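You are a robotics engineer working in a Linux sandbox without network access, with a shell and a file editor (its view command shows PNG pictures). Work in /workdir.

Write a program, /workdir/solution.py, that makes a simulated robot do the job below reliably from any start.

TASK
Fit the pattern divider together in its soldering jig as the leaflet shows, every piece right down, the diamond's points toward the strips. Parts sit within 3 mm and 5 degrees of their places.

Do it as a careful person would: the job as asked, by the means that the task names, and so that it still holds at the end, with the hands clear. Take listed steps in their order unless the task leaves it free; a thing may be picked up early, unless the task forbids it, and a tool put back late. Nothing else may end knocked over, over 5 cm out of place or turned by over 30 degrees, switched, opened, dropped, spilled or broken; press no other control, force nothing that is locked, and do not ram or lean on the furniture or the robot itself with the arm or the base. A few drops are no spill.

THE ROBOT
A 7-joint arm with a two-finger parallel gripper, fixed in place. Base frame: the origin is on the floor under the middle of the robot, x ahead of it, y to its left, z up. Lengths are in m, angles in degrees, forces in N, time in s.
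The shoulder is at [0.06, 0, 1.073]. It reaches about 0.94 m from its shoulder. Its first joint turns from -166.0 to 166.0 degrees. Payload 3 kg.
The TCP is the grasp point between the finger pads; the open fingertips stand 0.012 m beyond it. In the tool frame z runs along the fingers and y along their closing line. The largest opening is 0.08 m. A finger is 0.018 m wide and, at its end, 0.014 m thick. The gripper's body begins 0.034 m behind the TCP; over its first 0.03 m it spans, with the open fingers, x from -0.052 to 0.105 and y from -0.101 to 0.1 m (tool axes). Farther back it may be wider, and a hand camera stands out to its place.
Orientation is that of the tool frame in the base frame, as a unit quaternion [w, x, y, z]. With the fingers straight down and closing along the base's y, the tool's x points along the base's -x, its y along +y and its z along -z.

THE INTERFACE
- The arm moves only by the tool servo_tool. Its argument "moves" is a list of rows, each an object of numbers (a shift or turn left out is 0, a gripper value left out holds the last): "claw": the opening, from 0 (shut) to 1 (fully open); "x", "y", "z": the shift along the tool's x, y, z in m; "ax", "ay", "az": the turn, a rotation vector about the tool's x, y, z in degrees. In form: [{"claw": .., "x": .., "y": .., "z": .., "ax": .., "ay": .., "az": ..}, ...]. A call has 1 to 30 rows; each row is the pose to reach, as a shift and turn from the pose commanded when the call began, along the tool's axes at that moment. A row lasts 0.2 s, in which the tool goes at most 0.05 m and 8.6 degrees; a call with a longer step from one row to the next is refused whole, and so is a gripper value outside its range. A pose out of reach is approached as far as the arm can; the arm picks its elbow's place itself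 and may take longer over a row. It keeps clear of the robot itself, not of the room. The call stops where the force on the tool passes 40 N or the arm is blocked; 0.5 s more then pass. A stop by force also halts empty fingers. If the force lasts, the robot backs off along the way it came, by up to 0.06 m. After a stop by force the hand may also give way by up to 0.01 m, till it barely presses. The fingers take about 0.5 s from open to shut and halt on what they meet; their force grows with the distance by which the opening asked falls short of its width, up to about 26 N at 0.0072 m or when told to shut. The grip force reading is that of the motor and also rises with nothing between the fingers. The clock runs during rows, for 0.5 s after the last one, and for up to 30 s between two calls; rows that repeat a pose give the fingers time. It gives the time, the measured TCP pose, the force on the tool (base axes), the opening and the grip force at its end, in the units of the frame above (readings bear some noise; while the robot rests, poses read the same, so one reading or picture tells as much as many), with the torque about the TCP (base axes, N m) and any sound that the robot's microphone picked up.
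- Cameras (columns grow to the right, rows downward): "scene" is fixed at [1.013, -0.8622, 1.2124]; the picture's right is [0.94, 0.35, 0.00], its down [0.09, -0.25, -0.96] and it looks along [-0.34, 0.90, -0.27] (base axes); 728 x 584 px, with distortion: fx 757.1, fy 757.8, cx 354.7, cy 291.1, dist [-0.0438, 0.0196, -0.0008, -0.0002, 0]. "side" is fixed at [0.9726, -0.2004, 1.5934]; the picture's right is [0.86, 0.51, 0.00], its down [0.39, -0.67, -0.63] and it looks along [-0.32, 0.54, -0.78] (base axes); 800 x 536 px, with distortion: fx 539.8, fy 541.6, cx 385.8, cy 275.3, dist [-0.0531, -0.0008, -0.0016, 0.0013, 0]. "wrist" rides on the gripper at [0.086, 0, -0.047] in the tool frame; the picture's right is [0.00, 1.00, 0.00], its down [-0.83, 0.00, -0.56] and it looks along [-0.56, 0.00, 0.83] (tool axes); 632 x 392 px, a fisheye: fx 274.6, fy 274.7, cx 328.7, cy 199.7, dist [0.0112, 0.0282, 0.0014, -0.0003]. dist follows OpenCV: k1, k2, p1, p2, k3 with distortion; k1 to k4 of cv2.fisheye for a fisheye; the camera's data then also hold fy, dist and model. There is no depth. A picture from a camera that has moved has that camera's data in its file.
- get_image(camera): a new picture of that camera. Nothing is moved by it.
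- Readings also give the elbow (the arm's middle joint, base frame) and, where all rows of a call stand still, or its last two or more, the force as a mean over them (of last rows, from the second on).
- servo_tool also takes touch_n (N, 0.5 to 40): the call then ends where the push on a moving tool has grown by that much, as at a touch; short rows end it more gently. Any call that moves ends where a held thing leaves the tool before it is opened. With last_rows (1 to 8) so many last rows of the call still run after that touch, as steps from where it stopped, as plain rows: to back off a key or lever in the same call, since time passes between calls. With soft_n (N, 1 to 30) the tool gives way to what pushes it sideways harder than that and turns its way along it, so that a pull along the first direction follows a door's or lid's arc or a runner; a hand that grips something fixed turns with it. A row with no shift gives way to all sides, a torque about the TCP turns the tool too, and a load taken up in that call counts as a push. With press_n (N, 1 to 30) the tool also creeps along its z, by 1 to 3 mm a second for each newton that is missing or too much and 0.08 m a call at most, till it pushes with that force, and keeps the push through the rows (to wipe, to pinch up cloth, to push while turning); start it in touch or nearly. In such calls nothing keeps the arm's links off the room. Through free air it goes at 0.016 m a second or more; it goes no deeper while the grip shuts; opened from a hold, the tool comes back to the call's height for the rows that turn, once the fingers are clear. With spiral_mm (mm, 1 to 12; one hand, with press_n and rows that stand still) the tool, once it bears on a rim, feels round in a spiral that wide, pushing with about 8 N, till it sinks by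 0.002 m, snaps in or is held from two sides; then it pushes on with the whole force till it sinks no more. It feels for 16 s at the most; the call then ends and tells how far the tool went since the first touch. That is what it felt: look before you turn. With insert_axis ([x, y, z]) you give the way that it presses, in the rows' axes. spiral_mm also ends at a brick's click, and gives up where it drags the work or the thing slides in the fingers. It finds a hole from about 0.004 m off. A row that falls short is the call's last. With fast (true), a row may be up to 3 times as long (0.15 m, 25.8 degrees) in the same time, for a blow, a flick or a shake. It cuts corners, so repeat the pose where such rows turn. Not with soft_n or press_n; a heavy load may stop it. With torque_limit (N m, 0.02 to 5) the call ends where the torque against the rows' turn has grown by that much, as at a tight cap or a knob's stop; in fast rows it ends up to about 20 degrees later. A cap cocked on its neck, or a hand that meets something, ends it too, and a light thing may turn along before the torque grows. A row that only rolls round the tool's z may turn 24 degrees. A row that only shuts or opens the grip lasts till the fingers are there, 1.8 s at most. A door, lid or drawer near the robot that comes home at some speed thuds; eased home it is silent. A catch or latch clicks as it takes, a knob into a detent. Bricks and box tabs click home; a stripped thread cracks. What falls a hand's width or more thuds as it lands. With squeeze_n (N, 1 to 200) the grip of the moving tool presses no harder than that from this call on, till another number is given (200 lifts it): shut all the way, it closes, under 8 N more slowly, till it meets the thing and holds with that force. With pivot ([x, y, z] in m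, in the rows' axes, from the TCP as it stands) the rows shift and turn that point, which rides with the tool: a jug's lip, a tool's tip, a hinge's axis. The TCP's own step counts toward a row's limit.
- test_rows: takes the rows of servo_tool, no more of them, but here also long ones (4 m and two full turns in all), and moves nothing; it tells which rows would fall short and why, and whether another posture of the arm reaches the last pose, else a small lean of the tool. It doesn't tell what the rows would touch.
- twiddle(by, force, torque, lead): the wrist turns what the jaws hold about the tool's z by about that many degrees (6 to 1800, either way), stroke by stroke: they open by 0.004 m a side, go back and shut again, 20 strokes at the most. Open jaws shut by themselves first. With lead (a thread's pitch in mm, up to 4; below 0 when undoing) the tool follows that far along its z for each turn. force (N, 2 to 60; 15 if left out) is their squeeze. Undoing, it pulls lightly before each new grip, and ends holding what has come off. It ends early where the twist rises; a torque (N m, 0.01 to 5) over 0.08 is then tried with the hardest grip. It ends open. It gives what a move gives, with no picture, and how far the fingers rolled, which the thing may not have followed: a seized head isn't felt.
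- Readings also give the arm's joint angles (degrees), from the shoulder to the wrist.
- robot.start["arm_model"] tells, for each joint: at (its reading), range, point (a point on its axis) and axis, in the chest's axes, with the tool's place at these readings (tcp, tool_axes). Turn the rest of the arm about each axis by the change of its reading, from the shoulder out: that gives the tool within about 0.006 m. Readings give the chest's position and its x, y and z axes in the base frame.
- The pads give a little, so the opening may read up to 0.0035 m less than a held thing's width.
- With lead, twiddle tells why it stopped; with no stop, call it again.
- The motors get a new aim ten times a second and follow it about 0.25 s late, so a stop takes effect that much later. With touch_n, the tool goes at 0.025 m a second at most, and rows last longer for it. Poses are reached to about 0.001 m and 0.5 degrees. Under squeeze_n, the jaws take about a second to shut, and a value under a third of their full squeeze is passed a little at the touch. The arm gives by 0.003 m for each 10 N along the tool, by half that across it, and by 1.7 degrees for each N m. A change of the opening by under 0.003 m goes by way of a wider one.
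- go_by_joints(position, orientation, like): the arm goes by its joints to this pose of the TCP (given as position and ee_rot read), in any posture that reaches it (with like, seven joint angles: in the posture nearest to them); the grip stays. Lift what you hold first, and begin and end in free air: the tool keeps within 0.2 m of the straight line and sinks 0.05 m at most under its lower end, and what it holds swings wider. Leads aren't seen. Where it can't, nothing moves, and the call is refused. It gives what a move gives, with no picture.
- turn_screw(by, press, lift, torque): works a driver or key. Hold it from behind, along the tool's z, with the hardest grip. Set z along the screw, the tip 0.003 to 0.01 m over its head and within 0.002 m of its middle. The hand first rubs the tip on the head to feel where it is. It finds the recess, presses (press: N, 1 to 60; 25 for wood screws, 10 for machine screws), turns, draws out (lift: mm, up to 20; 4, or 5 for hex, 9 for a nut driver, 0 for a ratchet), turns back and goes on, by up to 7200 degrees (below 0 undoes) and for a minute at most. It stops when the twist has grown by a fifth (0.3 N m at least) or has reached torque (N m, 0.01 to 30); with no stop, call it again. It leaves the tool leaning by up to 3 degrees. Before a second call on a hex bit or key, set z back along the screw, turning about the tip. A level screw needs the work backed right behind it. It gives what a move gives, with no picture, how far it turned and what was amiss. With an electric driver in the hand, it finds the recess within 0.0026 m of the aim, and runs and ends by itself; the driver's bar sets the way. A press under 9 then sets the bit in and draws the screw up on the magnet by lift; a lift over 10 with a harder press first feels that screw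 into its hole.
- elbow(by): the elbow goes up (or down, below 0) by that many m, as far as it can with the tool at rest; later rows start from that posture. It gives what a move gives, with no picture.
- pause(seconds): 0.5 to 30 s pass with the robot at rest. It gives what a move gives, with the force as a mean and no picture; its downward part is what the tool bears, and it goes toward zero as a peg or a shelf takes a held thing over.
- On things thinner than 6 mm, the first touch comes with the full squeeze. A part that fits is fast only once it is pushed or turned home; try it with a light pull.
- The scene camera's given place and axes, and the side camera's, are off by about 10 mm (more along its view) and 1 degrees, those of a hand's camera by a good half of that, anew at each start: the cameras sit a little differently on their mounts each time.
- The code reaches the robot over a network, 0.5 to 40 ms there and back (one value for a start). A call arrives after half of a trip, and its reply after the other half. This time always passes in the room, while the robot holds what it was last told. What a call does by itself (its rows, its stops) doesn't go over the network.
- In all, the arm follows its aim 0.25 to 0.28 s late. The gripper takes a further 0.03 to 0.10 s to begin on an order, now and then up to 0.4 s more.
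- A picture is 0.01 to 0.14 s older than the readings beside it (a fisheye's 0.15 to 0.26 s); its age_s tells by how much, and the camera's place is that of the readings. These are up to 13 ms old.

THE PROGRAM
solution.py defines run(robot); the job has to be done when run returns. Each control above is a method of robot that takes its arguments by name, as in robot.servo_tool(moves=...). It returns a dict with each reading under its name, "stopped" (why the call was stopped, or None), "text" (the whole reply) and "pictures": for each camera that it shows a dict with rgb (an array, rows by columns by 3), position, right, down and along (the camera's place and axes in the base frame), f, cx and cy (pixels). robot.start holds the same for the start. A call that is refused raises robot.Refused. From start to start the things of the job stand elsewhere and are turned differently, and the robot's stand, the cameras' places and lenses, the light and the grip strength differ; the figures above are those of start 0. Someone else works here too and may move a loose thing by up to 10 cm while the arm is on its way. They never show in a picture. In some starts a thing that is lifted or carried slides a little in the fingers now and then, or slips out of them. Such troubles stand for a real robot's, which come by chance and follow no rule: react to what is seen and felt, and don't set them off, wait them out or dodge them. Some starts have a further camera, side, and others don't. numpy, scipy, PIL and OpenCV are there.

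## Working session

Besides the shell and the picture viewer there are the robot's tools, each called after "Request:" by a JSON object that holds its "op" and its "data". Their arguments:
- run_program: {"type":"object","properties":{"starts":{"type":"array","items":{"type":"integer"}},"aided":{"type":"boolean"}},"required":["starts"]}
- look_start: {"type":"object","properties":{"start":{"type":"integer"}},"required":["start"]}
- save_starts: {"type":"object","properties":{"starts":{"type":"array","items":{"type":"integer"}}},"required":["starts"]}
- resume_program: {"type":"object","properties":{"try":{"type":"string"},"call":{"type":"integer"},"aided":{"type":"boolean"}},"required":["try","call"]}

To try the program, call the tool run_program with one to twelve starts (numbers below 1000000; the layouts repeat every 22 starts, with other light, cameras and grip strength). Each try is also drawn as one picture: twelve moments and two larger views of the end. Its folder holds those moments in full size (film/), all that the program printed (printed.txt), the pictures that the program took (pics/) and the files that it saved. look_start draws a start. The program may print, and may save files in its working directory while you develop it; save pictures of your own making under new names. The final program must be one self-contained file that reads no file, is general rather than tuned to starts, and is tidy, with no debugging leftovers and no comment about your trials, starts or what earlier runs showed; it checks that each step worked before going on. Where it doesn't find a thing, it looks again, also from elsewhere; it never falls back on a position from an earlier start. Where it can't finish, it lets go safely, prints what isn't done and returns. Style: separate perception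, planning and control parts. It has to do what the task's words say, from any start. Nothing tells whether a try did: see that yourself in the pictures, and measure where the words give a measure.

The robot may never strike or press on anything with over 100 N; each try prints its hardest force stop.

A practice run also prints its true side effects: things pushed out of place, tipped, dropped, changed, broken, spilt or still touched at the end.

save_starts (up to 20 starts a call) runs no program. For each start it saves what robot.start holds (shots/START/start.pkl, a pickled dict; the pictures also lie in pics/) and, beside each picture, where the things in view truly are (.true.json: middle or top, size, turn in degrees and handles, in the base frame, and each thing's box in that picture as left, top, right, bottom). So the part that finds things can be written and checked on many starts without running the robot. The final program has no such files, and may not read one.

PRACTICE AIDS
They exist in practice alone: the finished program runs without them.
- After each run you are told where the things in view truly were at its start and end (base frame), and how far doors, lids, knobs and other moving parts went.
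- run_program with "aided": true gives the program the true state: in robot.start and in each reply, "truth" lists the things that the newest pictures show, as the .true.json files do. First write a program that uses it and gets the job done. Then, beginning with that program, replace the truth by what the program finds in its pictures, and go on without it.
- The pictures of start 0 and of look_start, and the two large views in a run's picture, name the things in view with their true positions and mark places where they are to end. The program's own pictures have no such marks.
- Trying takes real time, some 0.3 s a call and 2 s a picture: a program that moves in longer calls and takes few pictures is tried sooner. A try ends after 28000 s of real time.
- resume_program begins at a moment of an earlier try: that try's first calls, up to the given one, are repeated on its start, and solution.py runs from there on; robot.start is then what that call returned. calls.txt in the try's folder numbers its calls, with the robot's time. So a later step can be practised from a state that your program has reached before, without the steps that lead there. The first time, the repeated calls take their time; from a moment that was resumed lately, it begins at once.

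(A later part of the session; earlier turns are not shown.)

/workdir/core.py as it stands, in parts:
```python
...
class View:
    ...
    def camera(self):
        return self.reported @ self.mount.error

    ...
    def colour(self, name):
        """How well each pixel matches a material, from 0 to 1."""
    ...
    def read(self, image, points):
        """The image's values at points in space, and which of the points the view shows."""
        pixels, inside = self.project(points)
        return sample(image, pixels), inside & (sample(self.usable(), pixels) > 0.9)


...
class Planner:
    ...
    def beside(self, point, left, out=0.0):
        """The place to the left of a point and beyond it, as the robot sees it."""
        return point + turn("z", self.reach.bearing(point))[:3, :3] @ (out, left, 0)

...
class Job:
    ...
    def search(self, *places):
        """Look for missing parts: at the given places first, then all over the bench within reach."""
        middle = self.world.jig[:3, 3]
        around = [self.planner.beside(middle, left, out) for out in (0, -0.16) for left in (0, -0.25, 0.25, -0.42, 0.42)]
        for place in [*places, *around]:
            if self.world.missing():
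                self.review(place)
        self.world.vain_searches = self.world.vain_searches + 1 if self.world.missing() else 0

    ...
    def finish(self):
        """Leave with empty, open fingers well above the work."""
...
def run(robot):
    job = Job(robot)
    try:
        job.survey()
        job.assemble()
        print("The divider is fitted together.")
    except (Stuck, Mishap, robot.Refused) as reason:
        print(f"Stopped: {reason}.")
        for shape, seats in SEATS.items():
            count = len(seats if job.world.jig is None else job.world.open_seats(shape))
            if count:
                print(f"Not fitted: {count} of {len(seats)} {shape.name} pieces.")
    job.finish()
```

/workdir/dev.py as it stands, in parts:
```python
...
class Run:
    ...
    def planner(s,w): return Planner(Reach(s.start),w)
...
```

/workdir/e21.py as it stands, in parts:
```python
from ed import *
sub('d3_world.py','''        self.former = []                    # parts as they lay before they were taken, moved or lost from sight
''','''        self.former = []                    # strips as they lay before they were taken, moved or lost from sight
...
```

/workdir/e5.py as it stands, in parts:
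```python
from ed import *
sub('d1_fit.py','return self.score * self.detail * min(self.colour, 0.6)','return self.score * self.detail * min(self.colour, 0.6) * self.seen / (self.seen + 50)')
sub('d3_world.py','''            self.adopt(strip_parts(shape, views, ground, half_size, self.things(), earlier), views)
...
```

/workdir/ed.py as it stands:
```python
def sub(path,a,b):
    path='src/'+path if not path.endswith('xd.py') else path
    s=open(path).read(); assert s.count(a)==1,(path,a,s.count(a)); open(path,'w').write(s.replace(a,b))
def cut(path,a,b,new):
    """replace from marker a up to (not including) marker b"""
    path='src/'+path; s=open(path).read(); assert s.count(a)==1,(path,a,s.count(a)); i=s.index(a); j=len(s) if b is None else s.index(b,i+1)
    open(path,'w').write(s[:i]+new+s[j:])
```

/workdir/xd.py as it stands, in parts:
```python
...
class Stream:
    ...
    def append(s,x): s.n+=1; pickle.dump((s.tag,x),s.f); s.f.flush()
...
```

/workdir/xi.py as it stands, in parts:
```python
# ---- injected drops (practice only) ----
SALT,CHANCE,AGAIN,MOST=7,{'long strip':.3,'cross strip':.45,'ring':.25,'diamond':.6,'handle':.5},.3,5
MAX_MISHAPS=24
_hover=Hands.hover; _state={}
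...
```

```bash
cd /workdir && cat src/a_geom.py src/b_models.py
```

```text
"""Fit the pattern divider together in its soldering jig.

The program has five parts: geometry, part models, perception, planning and control; the job
itself follows at the end. Poses are 4 x 4 matrices in the base frame, lengths are in metres.
"""
import copy
import itertools
from dataclasses import dataclass, field, replace

import cv2
import numpy as np
from scipy import ndimage, optimize, signal
from scipy.spatial import cKDTree
from scipy.spatial.transform import Rotation

# =============================================================================================
# Geometry
# =============================================================================================

MM = 0.001
UP = np.array([0.0, 0.0, 1.0])


def frame(rotation=None, position=None):
    pose = np.eye(4)
    if rotation is not None:
        pose[:3, :3] = rotation
    if position is not None:
        pose[:3, 3] = position
    return pose


def shift(x=0.0, y=0.0, z=0.0):
    return frame(position=(x, y, z))


def turn(axis, degrees):
    return frame(Rotation.from_euler(axis, degrees, degrees=True).as_matrix())


def raised(pose, height):
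    return shift(z=height) @ pose


def invert(pose):
    return frame(pose[:3, :3].T, -pose[:3, :3].T @ pose[:3, 3])


def apply(pose, points):
    return np.asarray(points) @ pose[:3, :3].T + pose[:3, 3]


def nudge(pose, step):
    """The pose after a shift (step[:3]) and a turn about its own origin (step[3:]), base axes."""
    return frame(Rotation.from_rotvec(step[3:]).as_matrix() @ pose[:3, :3], pose[:3, 3] + step[:3])


def difference(start, end):
    """The step that nudges start to end."""
    spin = Rotation.from_matrix(end[:3, :3] @ start[:3, :3].T).as_rotvec()
    return np.r_[end[:3, 3] - start[:3, 3], spin]


def separation(first, second):
    """Distance (m) and angle (degrees) between two poses."""
    step = difference(first, second)
    return np.linalg.norm(step[:3]), np.degrees(np.linalg.norm(step[3:]))


def unit(vectors):
    return vectors / np.maximum(np.linalg.norm(vectors, axis=-1, keepdims=True), 1e-12)


def heading(vector):
    return np.degrees(np.arctan2(vector[1], vector[0]))


def tilt(pose):
    """Degrees between the pose's z axis and the vertical."""
    return np.degrees(np.arccos(np.clip(pose[2, 2], -1, 1)))


def wrap(degrees, period=360.0):
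    return (degrees + period / 2) % period - period / 2


class Boxes:
    """A set of oriented boxes, for lines of sight and for clearances."""

    def __init__(self, poses=(), halves=()):
        self.poses = np.reshape(poses, (-1, 4, 4))
        self.halves = np.reshape(halves, (-1, 3))

    @classmethod
    def spanning(cls, *spans):
        """Boxes given as (x0, x1, y0, y1, z0, z1) in millimetres."""
        spans = np.reshape(spans, (-1, 3, 2)) * MM
        return cls([frame(position=middle) for middle in spans.mean(2)], np.ptp(spans, axis=2) / 2)

    @classmethod
    def union(cls, sets):
        sets = [cls(), *sets]
        return cls(np.concatenate([s.poses for s in sets]), np.concatenate([s.halves for s in sets]))

    def placed(self, pose):
        return Boxes(pose @ self.poses, self.halves)

    def near(self, points, reach):
        """Those boxes that may come within reach of the points' bounding box."""
        extent = np.einsum("bij,bj->bi", np.abs(self.poses[:, :3, :3]), self.halves) + reach
        middles = self.poses[:, :3, 3]
        keep = np.all((middles + extent > points.min(0)) & (middles - extent < points.max(0)), 1)
        return Boxes(self.poses[keep], self.halves[keep])

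    def local(self, points):
        """The points in each box's axes, as boxes by axes by points."""
        turns = self.poses[:, :3, :3].transpose(0, 2, 1)
        return turns @ points.T - turns @ self.poses[:, :3, 3:]

    def crossings(self, starts, rays, margin):
        """Where lines, given in each box's axes, enter and leave the boxes grown by a margin."""
        rays, half = np.where(np.abs(rays) < 1e-9, 1e-9, rays), self.halves[..., None] + margin
        first, second = (-half - starts) / rays, (half - starts) / rays
        return np.minimum(first, second).max(1), np.maximum(first, second).min(1)

    def hide(self, points, eye):
        """Which points cannot be seen from the eye."""
        if not len(points):
            return np.zeros(0, bool)
        boxes = self.near(np.vstack([points, eye]), 0.0)
        starts = boxes.local(points + unit(eye - points) * 0.5 * MM)
        enter, leave = boxes.crossings(starts, boxes.local(eye[None]) - starts, -0.25 * MM)
        return np.any((enter < leave) & (leave > 0) & (enter < 1), axis=0)

    def headroom(self, points, margin):
        """How far the boxes must rise to pass over all the points with a margin."""
        enter, leave = self.crossings(self.local(points), -self.poses[:, 2, :3, None], margin)
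        return leave[enter < leave].max(initial=-np.inf)

    def corners(self):
        signs = np.array(list(itertools.product((-1, 1), repeat=3)))
        return (signs * self.halves[:, None]) @ self.poses[:, :3, :3].transpose(0, 2, 1) + self.poses[:, None, :3, 3]

    def bottom(self):
        return self.corners()[..., 2].min()

    def distance(self, points, limit):
        """The least distance of the points from the boxes (negative inside), at most limit."""
        boxes = self.near(points, limit)
        if not len(boxes.poses):
            return limit
        excess = np.abs(boxes.local(points)) - boxes.halves[..., None]
        signed = np.linalg.norm(np.maximum(excess, 0), axis=1) + np.minimum(excess.max(1), 0)
        return min(limit, signed.min())

    def skin(self, spacing):
        """Points spread over the boxes' surfaces."""
        points = []
        for pose, half in zip(self.poses, self.halves):
            ticks = [np.linspace(-1, 1, int(np.ceil(2 * h / spacing)) + 1) for h in half]
            grid = np.stack(np.meshgrid(*ticks), -1).reshape(-1, 3)
            points.append(apply(pose, grid[np.abs(grid).max(1) > 0.999] * half))
        return np.concatenate(points)


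# =============================================================================================
# Models of the parts and of the hand (sizes in millimetres, origins in the parts' middles)
# =============================================================================================

GRID = (-75, -25, 25, 75)       # where the strips run in the jig
RACK_SLOTS = (-63, -21, 21, 63)
PART_HEIGHT = 26 * MM           # of strips, rings and diamond
JIG_FLOOR = 20 * MM             # above the jig's underside, which is its origin
COMB_HEIGHT = 12 * MM
RAIL_HEIGHT = 10.5 * MM
RAIL_END = 78 * MM              # from the middle of a rack
HANDLE_REST = 105               # degrees by which the handle is rolled when it lies on its side


class Shape:
    """A part as edge samples (for fitting) and boxes (for sight lines and clearances)."""

    def __init__(self, name, colour, boxes):
        self.name, self.colour, self.boxes = name, colour, boxes
        self.edges = np.zeros((0, 4, 3))    # point, tangent, and the normals of the two faces
        self.skin = boxes.skin(6 * MM)
        self.patches = {colour: self.skin[::len(self.skin) // 150 + 1]}     # surface points by colour

    def add_prism(self, axes, outline, low, high, spacing=3.0):
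        """Edges of an anticlockwise outline in two axes, drawn out along the third."""
        basis = np.eye(3)[["xyz".index(axis) for axis in axes]]
        corners = np.array(outline, float) @ basis[:2]
        sides = np.roll(corners, -1, 0) - corners
        normals = unit(sides @ basis[:2].T[:, ::-1] * (1, -1)) @ basis[:2]
        samples = []

        def add(start, span, first, second):
            count = int(np.linalg.norm(span) / spacing + 0.6)
            for k in range(count):
                samples.append([(start + span * (k + 0.5) / count) * MM, unit(span), first, second])

        for i, corner in enumerate(corners):
            add(corner + basis[2] * low, sides[i], normals[i], -basis[2])
            add(corner + basis[2] * high, sides[i], normals[i], basis[2])
            add(corner + basis[2] * low, basis[2] * (high - low), normals[i], normals[i - 1])
        self.edges = np.concatenate([self.edges, samples])
        return self


def rectangle(a0, a1, b0, b1):
    return [(a0, b0), (a1, b0), (a1, b1), (a0, b1)]


def rounded(a0, a1, b0, b1, radius):
    outline = []
    for k, (a, b) in enumerate(rectangle(a0 + radius, a1 - radius, b0 + radius, b1 - radius)):
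        for angle in np.radians(180 + 90 * k + np.array([0, 22.5, 45, 67.5, 90])):
            outline.append((a + radius * np.cos(angle), b + radius * np.sin(angle)))
    return outline


def slotted(half_length, low, high, depth, width, chamfer):
    """Outline of a plate with four chamfered slots in its upper edge."""
    outline = [(-half_length, low), (half_length, low), (half_length, high)]
    for middle in GRID[::-1]:
        side = [(width / 2 + chamfer, high), (width / 2, high - 1.3 * chamfer), (width / 2, high - depth)]
        outline += [(middle + a, b) for a, b in side] + [(middle - a, b) for a, b in side[::-1]]
    return outline + [(-half_length, high)]


def teeth(half_length, width):
    """The stretches between the four slots."""
    ends = [-half_length] + [m + s * width / 2 for m in GRID for s in (-1, 1)] + [half_length]
    return list(zip(ends[::2], ends[1::2]))


def strip_shape(name, colour, half_length, slots_up):
    sign = 1 if slots_up else -1
    spans = [(-half_length, half_length, -1, 1, -13 * sign, -0.5 * sign)]
    spans += [(a, b, -1, 1, -13, 13) for a, b in teeth(half_length, 3.4)]
    outline = [(a, sign * b) for a, b in slotted(half_length, -13, 13, 13.5, 3.4, 1.6)][::sign]
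    return Shape(name, colour, Boxes.spanning(*spans)).add_prism("xzy", outline, -1, 1, 2.5)


def tube_shape(name, sides, width, wall):
    """A short upright tube whose section is a regular polygon, width across its flats."""
    count = min(sides, 16)
    apothem = width / 2 * np.cos(np.pi / count) / np.cos(np.pi / sides)
    half = ((wall / 2, apothem * np.tan(np.pi / count), 13),) * count
    poses = [turn("z", 360 * k / count) @ shift(x=(apothem - wall / 2) * MM) for k in range(count)]
    shape = Shape(name, "copper", Boxes(poses, np.array(half) * MM))
    angles = 2 * np.pi * (np.arange(sides) + 0.5) / sides
    circle = np.c_[np.cos(angles), np.sin(angles)] / np.cos(np.pi / sides)
    shape.add_prism("xyz", circle * width / 2, -13, 13, 2.5)
    return shape.add_prism("xyz", circle[::-1] * (width / 2 - wall), -13, 13, 2.5)


def jig_shape():
    spans = [(-108, 108, -100, 100, 0, 19), (-106, 106, -98, 98, 0, 20)]
    spans += [(s * 85, s * 95.5, a, b, 20, 32) for s in (-1, 1) for a, b in teeth(95, 3.4)]
    spans += [(s * 96, s * 104, -95, 95, 20, 32) for s in (-1, 1)]
    shape = Shape("jig", "tin", Boxes.spanning(*spans))
    shape.add_prism("xyz", rectangle(-107.7, 107.7, -99.7, 99.7), 0.5, 19.3, 4.0)
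    for low, high in ((85, 95.5), (-95.5, -85)):
        shape.add_prism("yzx", slotted(95, 20, 32, 11.9, 3.4, 1.8), low, high)
    for low, high in ((96.8, 103.7), (-103.7, -96.8)):
        shape.add_prism("xyz", rectangle(low, high, -95, 95), 20, 32, 4.0)
    return shape


def handle_shape():
    """The bridge runs along x; its two channel feet run along y."""
    spans = [(-43, 43, -9, 9, 19, 27), (-43, 43, -5, 5, 15, 31), (-43, 43, -7.5, 7.5, 16.5, 29.5),
             (-76, 76, -6, 6, 13, 15)]
    for s in (-1, 1):
        spans += [(s * 74, s * 76, -6, 6, -21, 15), (s * 71, s * 79, -23, 23, -22, -21),
                  (s * 71, s * 73, -23, 23, -31, -21), (s * 77, s * 79, -23, 23, -31, -21)]
    shape = Shape("handle", "red", Boxes.spanning(*spans))
    along = np.abs(shape.skin[:, 0])
    shape.patches = {"red": shape.skin[along < 42 * MM][::7], "brass": shape.skin[along > 48 * MM][::7]}
    shape.add_prism("yzx", rounded(-9, 9, 15, 31, 4), -43.5, 43.5)
    arch = [(74, -21), (76, -21), (76, 15), (-76, 15), (-76, -21), (-74, -21), (-74, 13), (74, 13)]
    shape.add_prism("xzy", arch, -6, 6)
    channel = [(2, -31), (4, -31), (4, -21), (-4, -21), (-4, -31), (-2, -31), (-2, -22), (2, -22)]
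    for middle in (-75, 75):
        shape.add_prism("xzy", [(middle + a, b) for a, b in channel], -23, 23, 2.5)
    return shape


def rack_shape():
    """Two rails on the board, with the strips' slots across them. The origin is on the board."""
    ends = [-78] + [middle + side for middle in RACK_SLOTS for side in (-2, 2)] + [78]
    spans = [(x - 5, x + 5, a, b, 0, 10.5) for x in (-50, 50) for a, b in zip(ends[::2], ends[1::2])]
    shape = Shape("rack", "copper", Boxes.spanning(*spans))
    for span in spans:
        shape.add_prism("xyz", rectangle(*span[:4]), *span[4:])
    return shape


JIG = jig_shape()
RACK = rack_shape()
LONG_STRIP = strip_shape("long strip", "brass", 95, slots_up=True)
CROSS_STRIP = strip_shape("cross strip", "tin", 83, slots_up=False)
RING = tube_shape("ring", 48, 46, 2)
DIAMOND = tube_shape("diamond", 4, 32, 2)
HANDLE = handle_shape()
STRIPS, TUBES = (LONG_STRIP, CROSS_STRIP), (RING, DIAMOND)
TUBE_WIDTH = {RING: 46 * MM, DIAMOND: 32 * MM}

LEVEL_IN_JIG = JIG_FLOOR + PART_HEIGHT / 2
SEATS = {   # the parts' poses in the jig, in the order of the leaflet
    LONG_STRIP: [shift(0, y * MM, LEVEL_IN_JIG) for y in GRID],
    CROSS_STRIP: [shift(x * MM, 0, LEVEL_IN_JIG) @ turn("z", 90) for x in GRID],
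    RING: [shift(x * MM, y * MM, LEVEL_IN_JIG) for x in (-50, 50) for y in (-50, 50)],
    DIAMOND: [shift(z=LEVEL_IN_JIG) @ turn("z", 45)],
    HANDLE: [shift(z=LEVEL_IN_JIG + 35 * MM) @ turn("z", 90)],
}
RIM = {     # how far over its seat a part is stopped if it misses its slots or its cell
    LONG_STRIP: COMB_HEIGHT, CROSS_STRIP: PART_HEIGHT, RING: PART_HEIGHT, DIAMOND: PART_HEIGHT, HANDLE: 9 * MM,
}


def variants(shape, pose):
    """The poses in which the shape looks just as it does in this one."""
    step = {RING: 15, DIAMOND: 90}.get(shape, 180)
    flips = (0, 180) if shape in TUBES else (0,)
    return [pose @ turn("x", flip) @ turn("z", angle) for flip in flips for angle in range(0, 360, step)]


def rack_slots(rack):
    return [rack @ shift(0, y * MM, PART_HEIGHT / 2) for y in RACK_SLOTS]


DOWN = turn("y", 180)           # the tool with its fingers straight down
FULL_OPENING = 80 * MM
FULL_SQUEEZE = 200              # N, which is no limit
FINGERTIP = 12 * MM             # beyond the TCP
CAMERA_PLACE = np.array([0.086, 0.0, -0.047])
CAMERA_AXIS = unit(np.array([-0.56, 0.0, 0.83]))
PALM = Boxes.spanning((-26, 26, -102, 102, -64, -34), (-34, 34, -104, 104, -110, -64),
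                      (-54, -26, -20, 20, -85, -38), (72, 112, -18, 18, -78, -34),
                      (-50, 50, -50, 50, -220, -110))


def finger_boxes(opening, margin=0.0):
    gap, m = opening / MM / 2, margin / MM
    spans = []
    for s in (-1, 1):
        spans += [(-9 - m, 9 + m, s * (gap - m), s * (gap + 14 + m), -10, 12 + m),
                  (-10 - m, 10 + m, s * (gap + 5 - m), s * (gap + 21 + m), -19, -9),
                  (-11 - m, 11 + m, s * (gap + 5 - m), s * (gap + 27 + m), -36, -18)]
    return Boxes.spanning(*spans)


def hand_boxes(opening):
    return Boxes.union([PALM, finger_boxes(opening)])
```

```bash
cd /workdir && cat src/c_percep.py; awk 'length>120{print FILENAME": "FNR": "length}' src/*.py; python - <<'EOF'
import ast,re
src=open('core.py').read(); t=ast.parse(src)
names=[]
for n in ast.walk(t):
    if isinstance(n,(ast.FunctionDef,ast.ClassDef)): names.append(n.name)
for n in t.body:
    if isinstance(n,ast.Assign):
        for x in ast.walk(n.targets[0]):
            if isinstance(x,ast.Name): names.append(x.id)
    if isinstance(n,(ast.Import,ast.ImportFrom)): names+=[a.asname or a.name for a in n.names]
print('once:',[n for n in set(names) if len(re.findall(r'\b'+n+r'\b',src))<2])
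for f in ast.walk(t):
    if isinstance(f,ast.FunctionDef):
        st={x.id for x in ast.walk(f) if isinstance(x,ast.Name) and isinstance(x.ctx,ast.Store)}|{a.arg for a in f.args.args}
        ld={x.id for x in ast.walk(f) if isinstance(x,ast.Name) and isinstance(x.ctx,ast.Load)}
        u=st-ld-{'_','self'}
        if u: print(f.name,u)
at=set(re.findall(r'self\.(\w+)',src)); print([a for a in at if len(re.findall(r'\.'+a+r'\b',src))<2 and not re.search(r'def '+a+r'\b',src)])
EOF
```

```text
# =============================================================================================
# Perception
# =============================================================================================

@dataclass
class Mount:
    """What is learned about a camera during the run."""
    error: np.ndarray = field(default_factory=lambda: np.eye(4))    # its true pose in the reported
    grey: np.ndarray = field(default_factory=lambda: np.zeros(2))   # the hues of a grey thing


class View:
    """One picture with its camera. A hand picture also knows the tool's pose and opening."""

    def __init__(self, picture, mount=None, tool=None, opening=0.0):
        self.rgb = np.asarray(picture["rgb"], np.uint8)
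        axes = np.array([picture["right"], picture["down"], picture["along"]], float).T
        self.reported = frame(Rotation.from_matrix(axes).as_matrix(), picture["position"])
        self.mount, self.tool, self.opening = mount or Mount(), tool, opening
        self.focal = np.array([picture["f"], picture.get("fy", picture["f"])])
        self.centre = np.array([picture["cx"], picture["cy"]])
        self.dist = np.array(picture.get("dist", np.zeros(5)), float)
        self.fisheye = picture.get("model") == "fisheye"
        self.blind = None       # a picture that is 1 where the view is to be ignored
        self.cache = {}

    @property
    def camera(self):
        return self.reported @ self.mount.error

    @property
    def eye(self):
        return self.camera[:3, 3]

    def lens(self, angle):
        return 1 + sum(k * angle ** (2 * i + 2) for i, k in enumerate(self.dist[:4]))

    def project(self, points):
        """Pixels of the points, and which of them lie inside the picture."""
        local = apply(invert(self.camera), points)
        radius = np.maximum(np.hypot(local[..., 0], local[..., 1]), 1e-9)
        angle = np.arctan2(radius, local[..., 2])
        if self.fisheye:
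            spread = angle * self.lens(angle)
        else:
            slope = np.tan(np.minimum(angle, 1.2))
            spread = slope * (1 + self.dist[0] * slope ** 2 + self.dist[1] * slope ** 4)
        pixels = local[..., :2] * (spread / radius)[..., None] * self.focal + self.centre
        inside = (angle < 1.08) & np.all((pixels > 2) & (pixels < np.array(self.rgb.shape[1::-1]) - 3), -1)
        return pixels, inside if self.blind is None else inside & (sample(self.blind, pixels) == 0)

    def rays(self, pixels):
        """Directions of fisheye pixels, in camera axes."""
        offset = (pixels - self.centre) / self.focal
        spread = angle = np.linalg.norm(offset, axis=-1, keepdims=True)
        for _ in range(8):
            angle = spread / self.lens(angle)
        return np.concatenate([unit(offset) * np.sin(angle), np.cos(angle)], -1)

    def hand(self):
        """What of the hand may stand in the picture."""
        if self.tool is None:
            return Boxes()
        if "hand" not in self.cache:
            body = Boxes.spanning((-30, 30, -104, 104, -70, -33))
            self.cache["hand"] = Boxes.union([finger_boxes(self.opening, 1.5 * MM), body])
        return self.cache["hand"].placed(self.tool)

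    def usable(self):
        """A picture that is 1 where the scene shows, and 0 at the hand and the lens's rim."""
        if "usable" not in self.cache:
            mask = np.ones(self.rgb.shape[:2], np.float32)
            if self.tool is not None:
                rows, columns = np.mgrid[0:mask.shape[0]:4, 0:mask.shape[1]:4]
                rays = self.rays(np.stack([columns, rows], -1).reshape(-1, 2) + 1.5)
                hidden = self.hand().hide(apply(self.camera, rays * 0.25), self.eye) | (rays[:, 2] < 0.47)
                hidden = ndimage.binary_dilation(hidden.reshape(rows.shape), iterations=2)
                mask -= np.kron(hidden, np.ones((4, 4)))[:mask.shape[0], :mask.shape[1]]
            self.cache["usable"] = mask
        return self.cache["usable"]

    def tone(self):
        """The picture in logarithms, so that contrasts do not depend on the light."""
        if "tone" not in self.cache:
            self.cache["tone"] = np.log(cv2.GaussianBlur(self.rgb.astype(np.float32), (0, 0), 0.5) + 20)
        return self.cache["tone"]

    def hues(self):
        """Redness and yellowness of each pixel."""
        logs = np.log(cv2.GaussianBlur(self.rgb.astype(np.float32), (0, 0), 0.7) + 4)
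        return (logs[..., :2] - logs[..., 1:] - self.mount.grey).astype(np.float32)

    def colour(self, name):
        """How well each pixel matches a material, from 0 to 1."""
        if name not in self.cache:
            red, yellow = np.moveaxis(self.hues(), -1, 0)
            margins = {"copper": (red - 0.5, yellow - 0.45 * red, 1.7 * red - yellow),
                       "red": (red - 0.7, 0.45 * red - yellow),
                       "brass": (yellow - 0.65, yellow - 1.7 * red),
                       "tin": (0.22 - red, 0.3 - yellow)}[name]
            self.cache[name] = np.clip(np.min(margins, axis=0) / 0.15 + 0.5, 0, 1)
        return self.cache[name]

    def discounting(self, colour, boxes):
        """A copy of the view in which a colour is unknown wherever the boxes account for it."""
        mask = np.zeros(self.rgb.shape[:2], np.uint8)
        for pixels, inside in zip(*self.project(boxes.corners())):
            if inside.any():
                cv2.fillConvexPoly(mask, cv2.convexHull(np.round(pixels).astype(np.int32)), 1)
        other = copy.copy(self)
        other.cache = {**self.cache, colour: np.where(cv2.dilate(mask, None, iterations=2), np.nan, self.colour(colour))}
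        return other

    def read_colour(self, colour, points):
        values, seen = self.read(self.colour(colour), points)
        return np.nan_to_num(values), seen & ~np.isnan(values)

    def slopes(self):
        """Products of the tones' gradients: along columns squared, mixed, along rows squared."""
        if "slopes" not in self.cache:
            x, y = (cv2.Sobel(self.tone(), -1, *order, scale=1 / 8) for order in ((1, 0), (0, 1)))
            self.cache["slopes"] = np.stack([np.sum(a * b, 2) for a, b in ((x, x), (x, y), (y, y))], -1)
        return self.cache["slopes"]

    def read(self, image, points):
        """The image's values at points in space, and which of the points the view shows."""
        pixels, inside = self.project(points)
        return sample(image, pixels), inside & (sample(self.usable(), pixels) > 0.9)


def sample(image, pixels):
    """The image's values at pixels of any shape, interpolated."""
    flat = np.asarray(pixels, np.float32).reshape(-1, 2)
    padded = np.pad(flat, ((0, 1024 - len(flat) % 1024), (0, 0))).reshape(-1, 1024, 2)
    values = cv2.remap(image, padded, None, cv2.INTER_LINEAR, borderMode=cv2.BORDER_REPLICATE)
    return values.reshape(-1, *image.shape[2:])[:len(flat)].reshape(*np.shape(pixels)[:-1], *image.shape[2:])


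def plan_grid(middle, half_size, cell, height):
    """Points of a level square, as rows along y by columns along x."""
    ticks = np.arange(-half_size, half_size, cell)
    x, y = np.meshgrid(middle[0] + ticks, middle[1] + ticks)
    return np.stack([x, y, np.full_like(x, height)], -1)


def features(view, middle):
    """Small marks around middle, seen from above: their places on the level, rays and looks."""
    if "features" not in view.cache:
        grid = plan_grid(middle, 0.36, 0.75 * MM, middle[2])
        plan, seen = view.read(cv2.cvtColor(view.rgb, cv2.COLOR_RGB2GRAY), grid)
        sift = cv2.SIFT_create(2500, contrastThreshold=0.008)
        keys, looks = sift.detectAndCompute(plan, ndimage.minimum_filter(seen, 15).astype(np.uint8))
        small = [i for i, key in enumerate(keys) if key.size < 10]
        view.cache["features"] = None
        if len(small) > 2:
            spots = sample(grid.astype(np.float32), np.array([keys[i].pt for i in small]) - 0.25)
            view.cache["features"] = spots, view.rays(view.project(spots)[0]), looks[small]
    return view.cache["features"]


def calibrate_mount(views, middle):
    """Set the views' mount so that marks around middle agree between them. Returns the marks' places."""
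    cameras, rays = [], []
    for one, other in itertools.combinations([view for view in views if features(view, middle)], 2):
        (spots, ways, looks), (other_spots, other_ways, other_looks) = (features(v, middle) for v in (one, other))
        for best, second in cv2.BFMatcher().knnMatch(looks, other_looks, k=2):
            i, j = best.queryIdx, best.trainIdx
            if best.distance < 0.72 * second.distance and np.linalg.norm(spots[i] - other_spots[j]) < 0.12:
                cameras.append((one.reported, other.reported))
                rays.append((ways[i], other_ways[j]))
    if len(rays) < 60:
        return np.zeros((0, 3))
    cameras, rays = np.array(cameras), np.array(rays)

    def sight_lines(step):
        poses = cameras @ nudge(np.eye(4), step)
        ways = np.einsum("nkij,nkj->nki", poses[..., :3, :3], rays)
        return poses[:, 0, :3, 3], poses[:, 1, :3, 3] - poses[:, 0, :3, 3], ways[:, 0], ways[:, 1]

    def misses(step):
        _, base, first, second = sight_lines(step)
        lever = np.sqrt(np.sum(np.cross(base, first) ** 2 + np.cross(base, second) ** 2, axis=1))
        return np.sum(base * np.cross(first, second), axis=1) / lever * views[0].focal[0]

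    step, usual = np.zeros(6), np.array([4, 4, 10, 8, 8, 8]) * 0.001
    for scale in (5, 1, 0.3):
        step = optimize.least_squares(lambda s: np.r_[misses(s), 0.15 * s / usual], step, loss="cauchy",
                                      f_scale=scale, x_scale=MM).x
    views[0].mount.error = nudge(np.eye(4), step)
    for view in views:
        view.cache.pop("usable", None)
    eye, base, first, second = sight_lines(step)
    normal = np.cross(first, second)
    depth = np.sum(np.cross(base, second) * normal, axis=1) / np.sum(normal ** 2, axis=1)
    good = (np.abs(misses(step)) < 0.5) & (np.linalg.norm(normal, axis=1) > 0.3)
    marks = (eye + first * depth[:, None])[good]
    return marks[cKDTree(marks).query_ball_point(marks, 0.015, return_length=True) > 3]


def reading_bias(views):
    """By how much the tool's position readings differ from the camera's, along the floor."""
    equations = [np.c_[view.tool[:3, :3], -np.eye(3)[:, :2]] for view in views]
    offsets = [view.reported[:3, 3] - apply(view.tool, CAMERA_PLACE) for view in views]
    return np.r_[np.linalg.lstsq(np.concatenate(equations), np.concatenate(offsets), rcond=None)[0][3:], 0]
src/c_percep.py: 112: 121
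src/g_job.py: 86: 121
once: []
['variant']
```

```bash
cd /workdir && cat > e22.py <<'EOF'
from ed import *
sub('c_percep.py','''        other = copy.copy(self)
        other.cache = {**self.cache, colour: np.where(cv2.dilate(mask, None, iterations=2), np.nan, self.colour(colour))}
''','''        other, known = copy.copy(self), cv2.dilate(mask, None, iterations=2)
        other.cache = {**self.cache, colour: np.where(known, np.nan, self.colour(colour))}
''')
s=open('src/c_percep.py').read(); open('src/c_percep.py','w').write('\n'+s)
sub('g_job.py','''        around = [self.planner.beside(middle, left, out) for out in (0, -0.16) for left in (0, -0.25, 0.25, -0.42, 0.42)]
''','''        around = [self.planner.beside(middle, left, out)
                  for out in (0, -0.16) for left in (0, -0.25, 0.25, -0.42, 0.42)]
''')
cut('a_geom.py','"""Fit the pattern','import copy','''"""Fit the pattern divider together in its soldering jig.

As the leaflet shows: four long brass strips go into the jig's combs, slots up; four tinned cross
strips go over them, slots down; a ring goes into each corner cell and the diamond into the middle
one, its points toward the strips; the bridge handle is set on the outer long strips.

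The parts are found by fitting their edges to pictures of the hand camera. They go in by touch, and
the jig is looked over after each step of the leaflet. A part that is dropped or moved is found anew.

The sections are geometry, models, perception, planning, control and the job. Poses are 4 x 4
matrices in the base frame; lengths are in metres and angles in degrees, unless noted otherwise.
"""
''')
sub('c_percep.py','''# Perception
''','''# Perception: pictures and the hand camera's calibration
''')
for f,t in (('d1_fit.py','Perception: fitting shapes to pictures, and finding them'),('d3_world.py','Perception: what is known of the things')):
    s=open('src/'+f).read().lstrip('\n'); bar='# '+'='*93+'\n'
    open('src/'+f,'w').write('\n\n'+bar+'# '+t+'\n'+bar+'\n'+s)
EOF
python e22.py && ./build.sh && python - <<'EOF'
import re
s=open('/workdir/core.py').read()
print(len(s.splitlines()), max(map(len,s.splitlines())), '\n\n\n\n' in s, bool(re.search(r' +\n',s)))
for m in re.finditer(r'# =+\n# (.*)\n# =+\n',s): print(repr(s[m.start()-4:m.start()]),m.group(1))
EOF
python -m pyflakes core.py 2>&1 | head; python -m pycodestyle --max-line-length=120 core.py 2>&1 | head; ls v | head -50
```

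```text
2268 120 True False
'on\n\n' Geometry
')\n\n\n' Models of the parts and of the hand (sizes in millimetres, origins in the parts' middles)
'\n\n\n\n' Perception: pictures and the hand camera's calibration
']\n\n\n' Perception: fitting shapes to pictures, and finding them
')\n\n\n' Perception: what is known of the things
'e\n\n\n' Planning
')\n\n\n' Control
'1\n\n\n' The job
python3.13: No module named pyflakes
python3.13: No module named pycodestyle
a.png
b.png
s0.png
```

View /workdir/start0/pics/000_side.png

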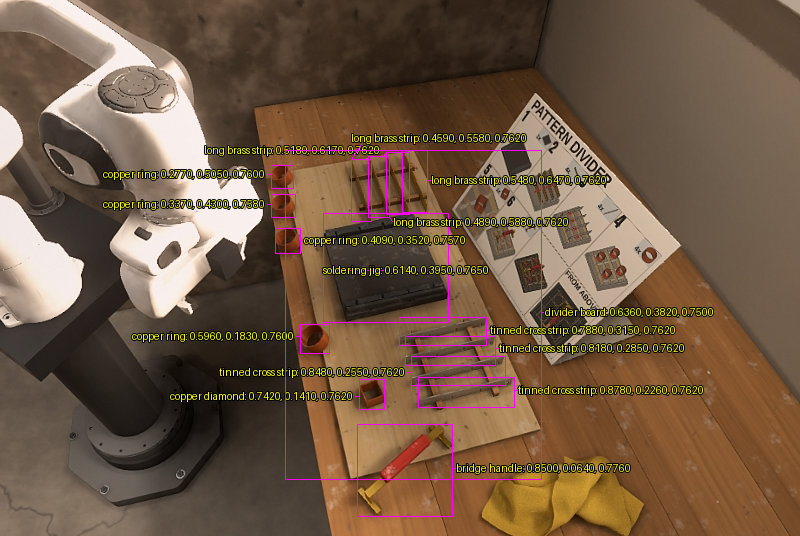

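```bash
cd /workdir && ls shots | sort -n | tr '\n' ' '; ls shots/1 shots/1/pics; python - <<'EOF'
import cv2,glob,numpy as np,os
ims=[]
for k in range(22):
    f=glob.glob(f'shots/{k}/pics/*side.png') or glob.glob(f'shots/{k}/pics/*scene.png')
    if not f: continue
    im=cv2.imread(f[0]); h=cv2.cvtColor(im,cv2.COLOR_BGR2HSV)
    im=cv2.resize(im,(480,330),interpolation=cv2.INTER_AREA); cv2.putText(im,str(k),(5,20),0,.7,(0,255,255),2); ims.append(im)
ims+= [ims[0]*0]*(-len(ims)%4)
cv2.imwrite('v/a.png',np.vstack([np.hstack(ims[i:i+4]) for i in range(0,len(ims),4)]))
EOF
```

```text
0 1 2 3 4 5 6 7 8 9 10 11 12 13 14 15 16 17 18 19 20 21 22 23 35 37 42 64 shots/1:
pics
start.pkl

shots/1/pics:
000_scene.json
000_scene.png
000_scene.true.json
000_side.json
000_side.png
000_side.true.json
000_wrist.json
000_wrist.png
000_wrist.true.json
```

View /workdir/v/a.png

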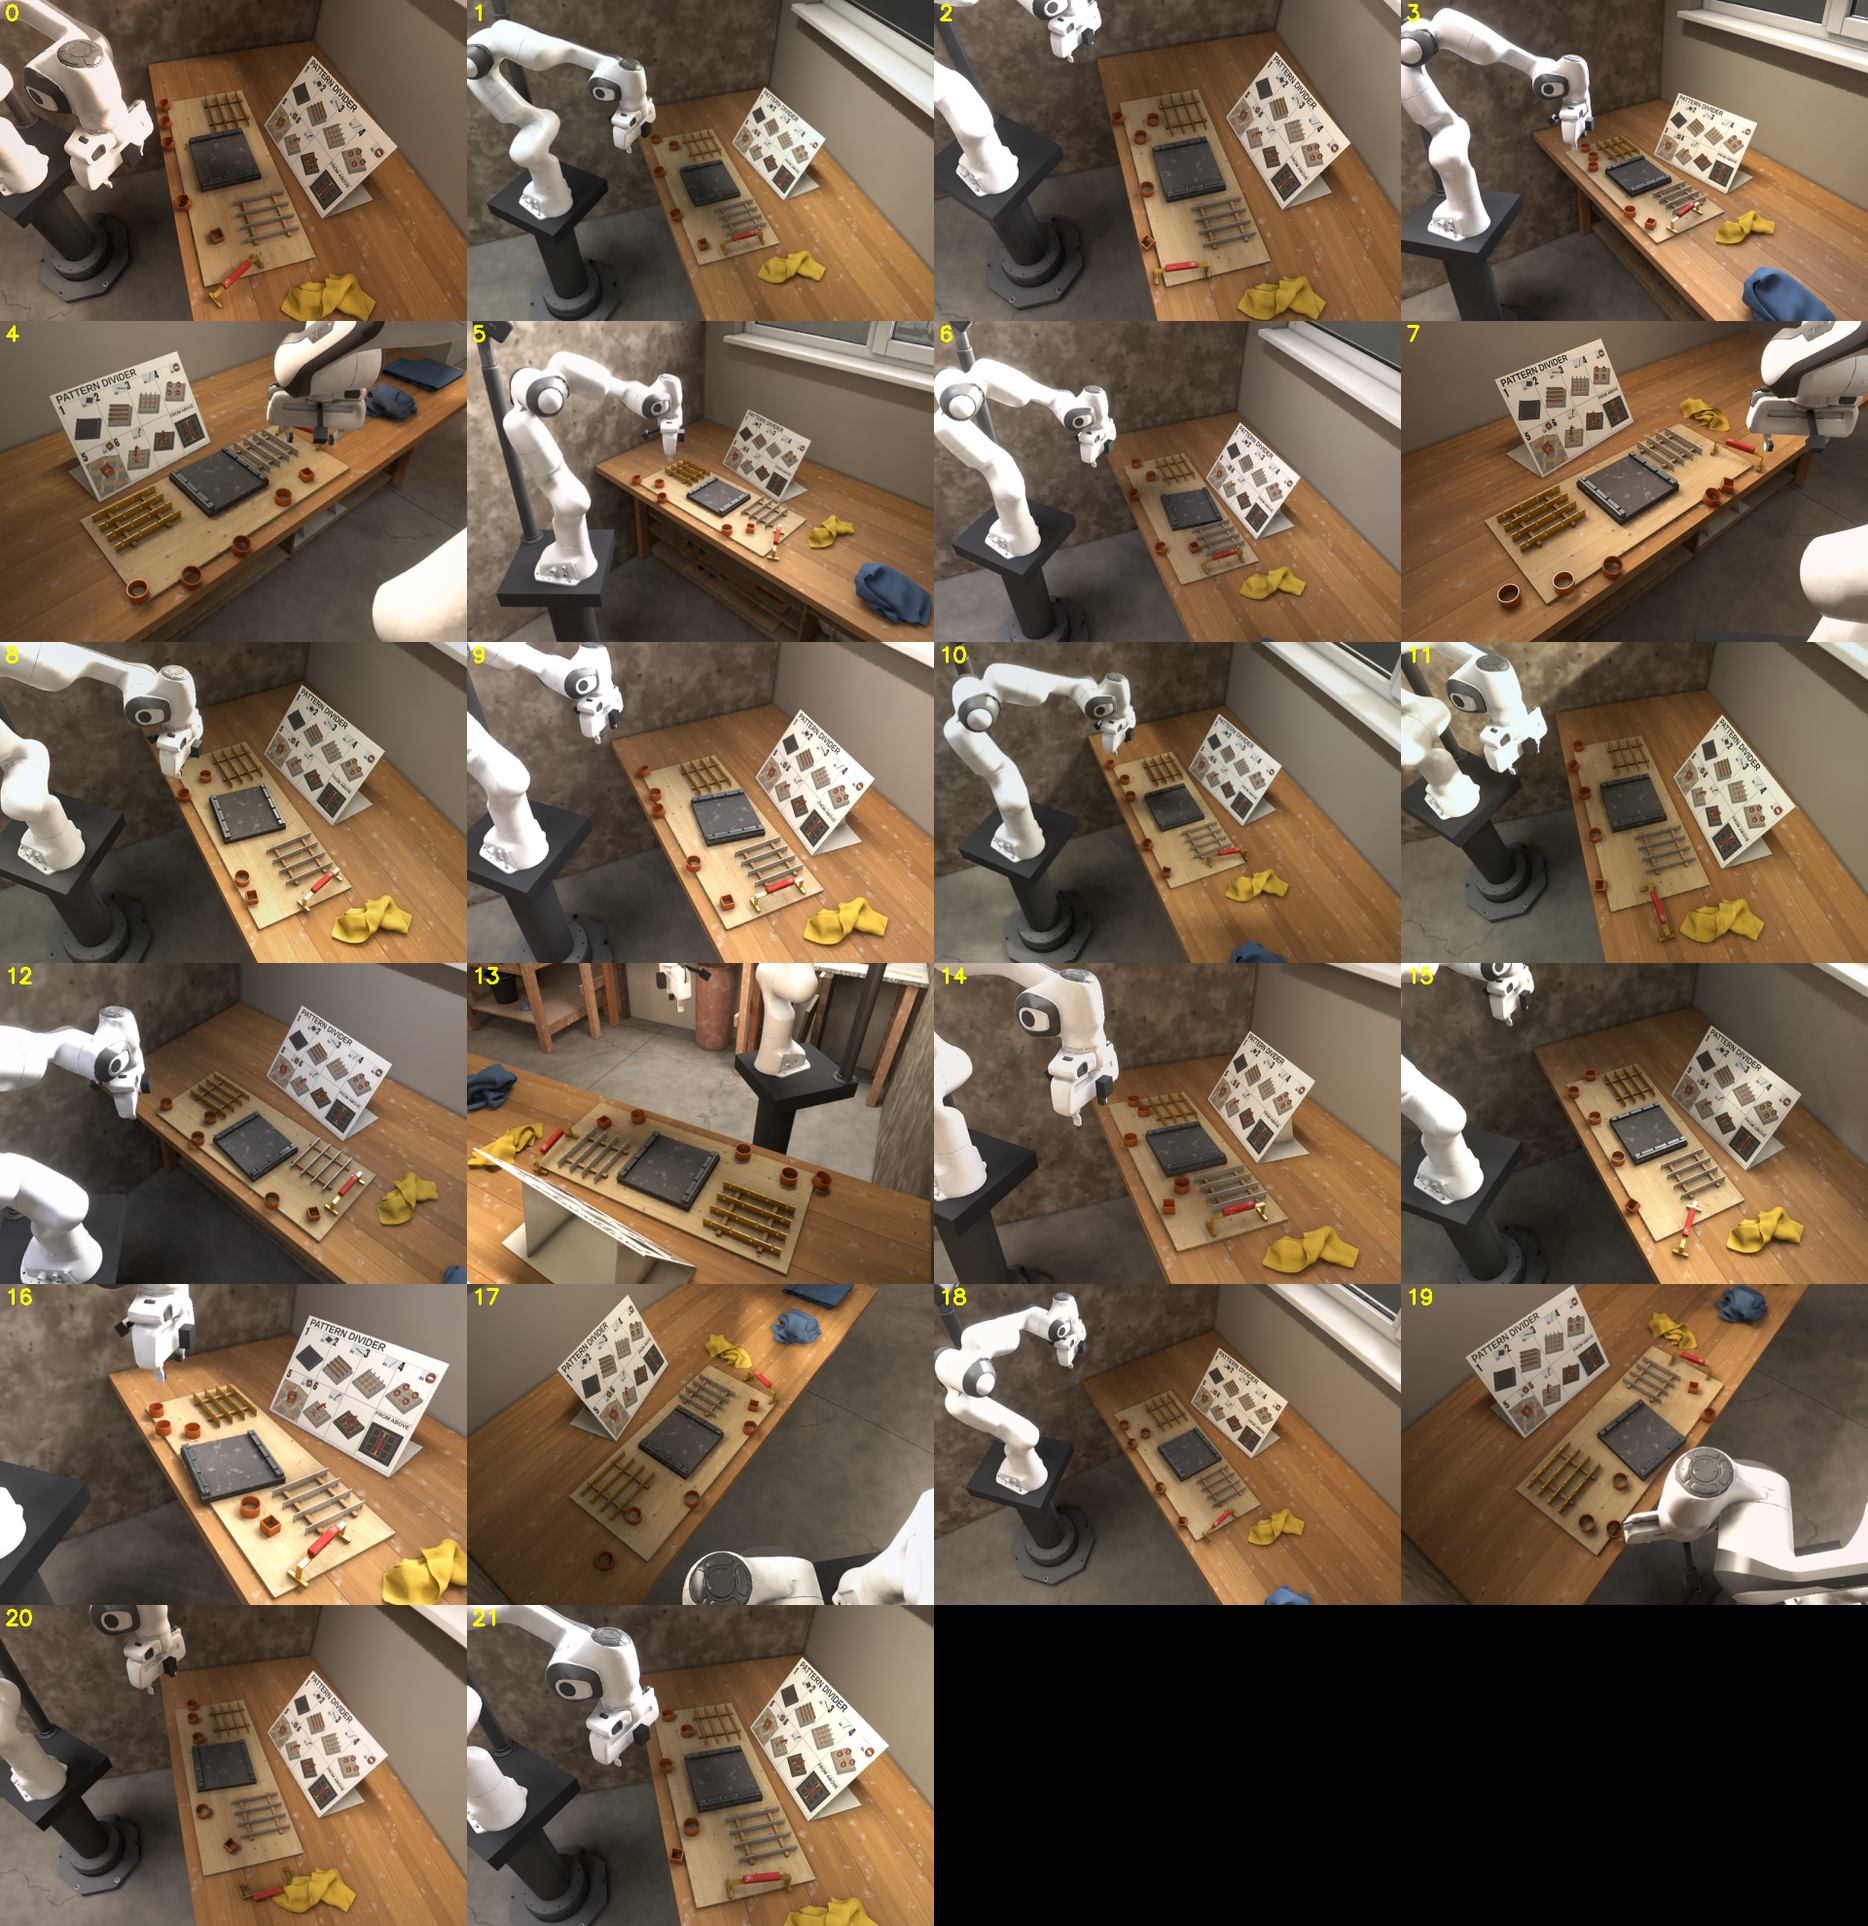

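```bash
cd /workdir && python - <<'EOF'
s=open('src/b_models.py').read(); open('src/b_models.py','w').write(s.rstrip('\n')+'\n')
from ed import *
sub('g_job.py','''            if count:
                print(f"Not fitted: {count} of {len(seats)} {shape.name} pieces.")
    job.finish()
''','''            if count:
                print(f"Not fitted: {count} of {len(seats)} {shape.name} pieces.")
    finally:
        job.finish()
''')
s=open('xi.py').read()
s=s.replace("SALT,CHANCE,AGAIN,MOST=7,{'long strip':.3,'cross strip':.45,'ring':.25,'diamond':.6,'handle':.5},.3,5","SALT,CHANCE,AGAIN,MOST=11,{'long strip':.25,'cross strip':.45,'ring':.2,'diamond':.4,'handle':.4},.3,3").replace('MAX_MISHAPS=24','MAX_MISHAPS=12')
open('xi.py','w').write(s)
EOF
./build.sh xd.py xi.py && python -c "
s=open('core.py').read(); print('\n\n\n\n' in s)
import ast; ast.parse(open('solution.py').read())" && cp -r src src_v032; df -h /workdir | tail -1
```

```text
False
/dev/vda        252G   11G   71G  14% /
```

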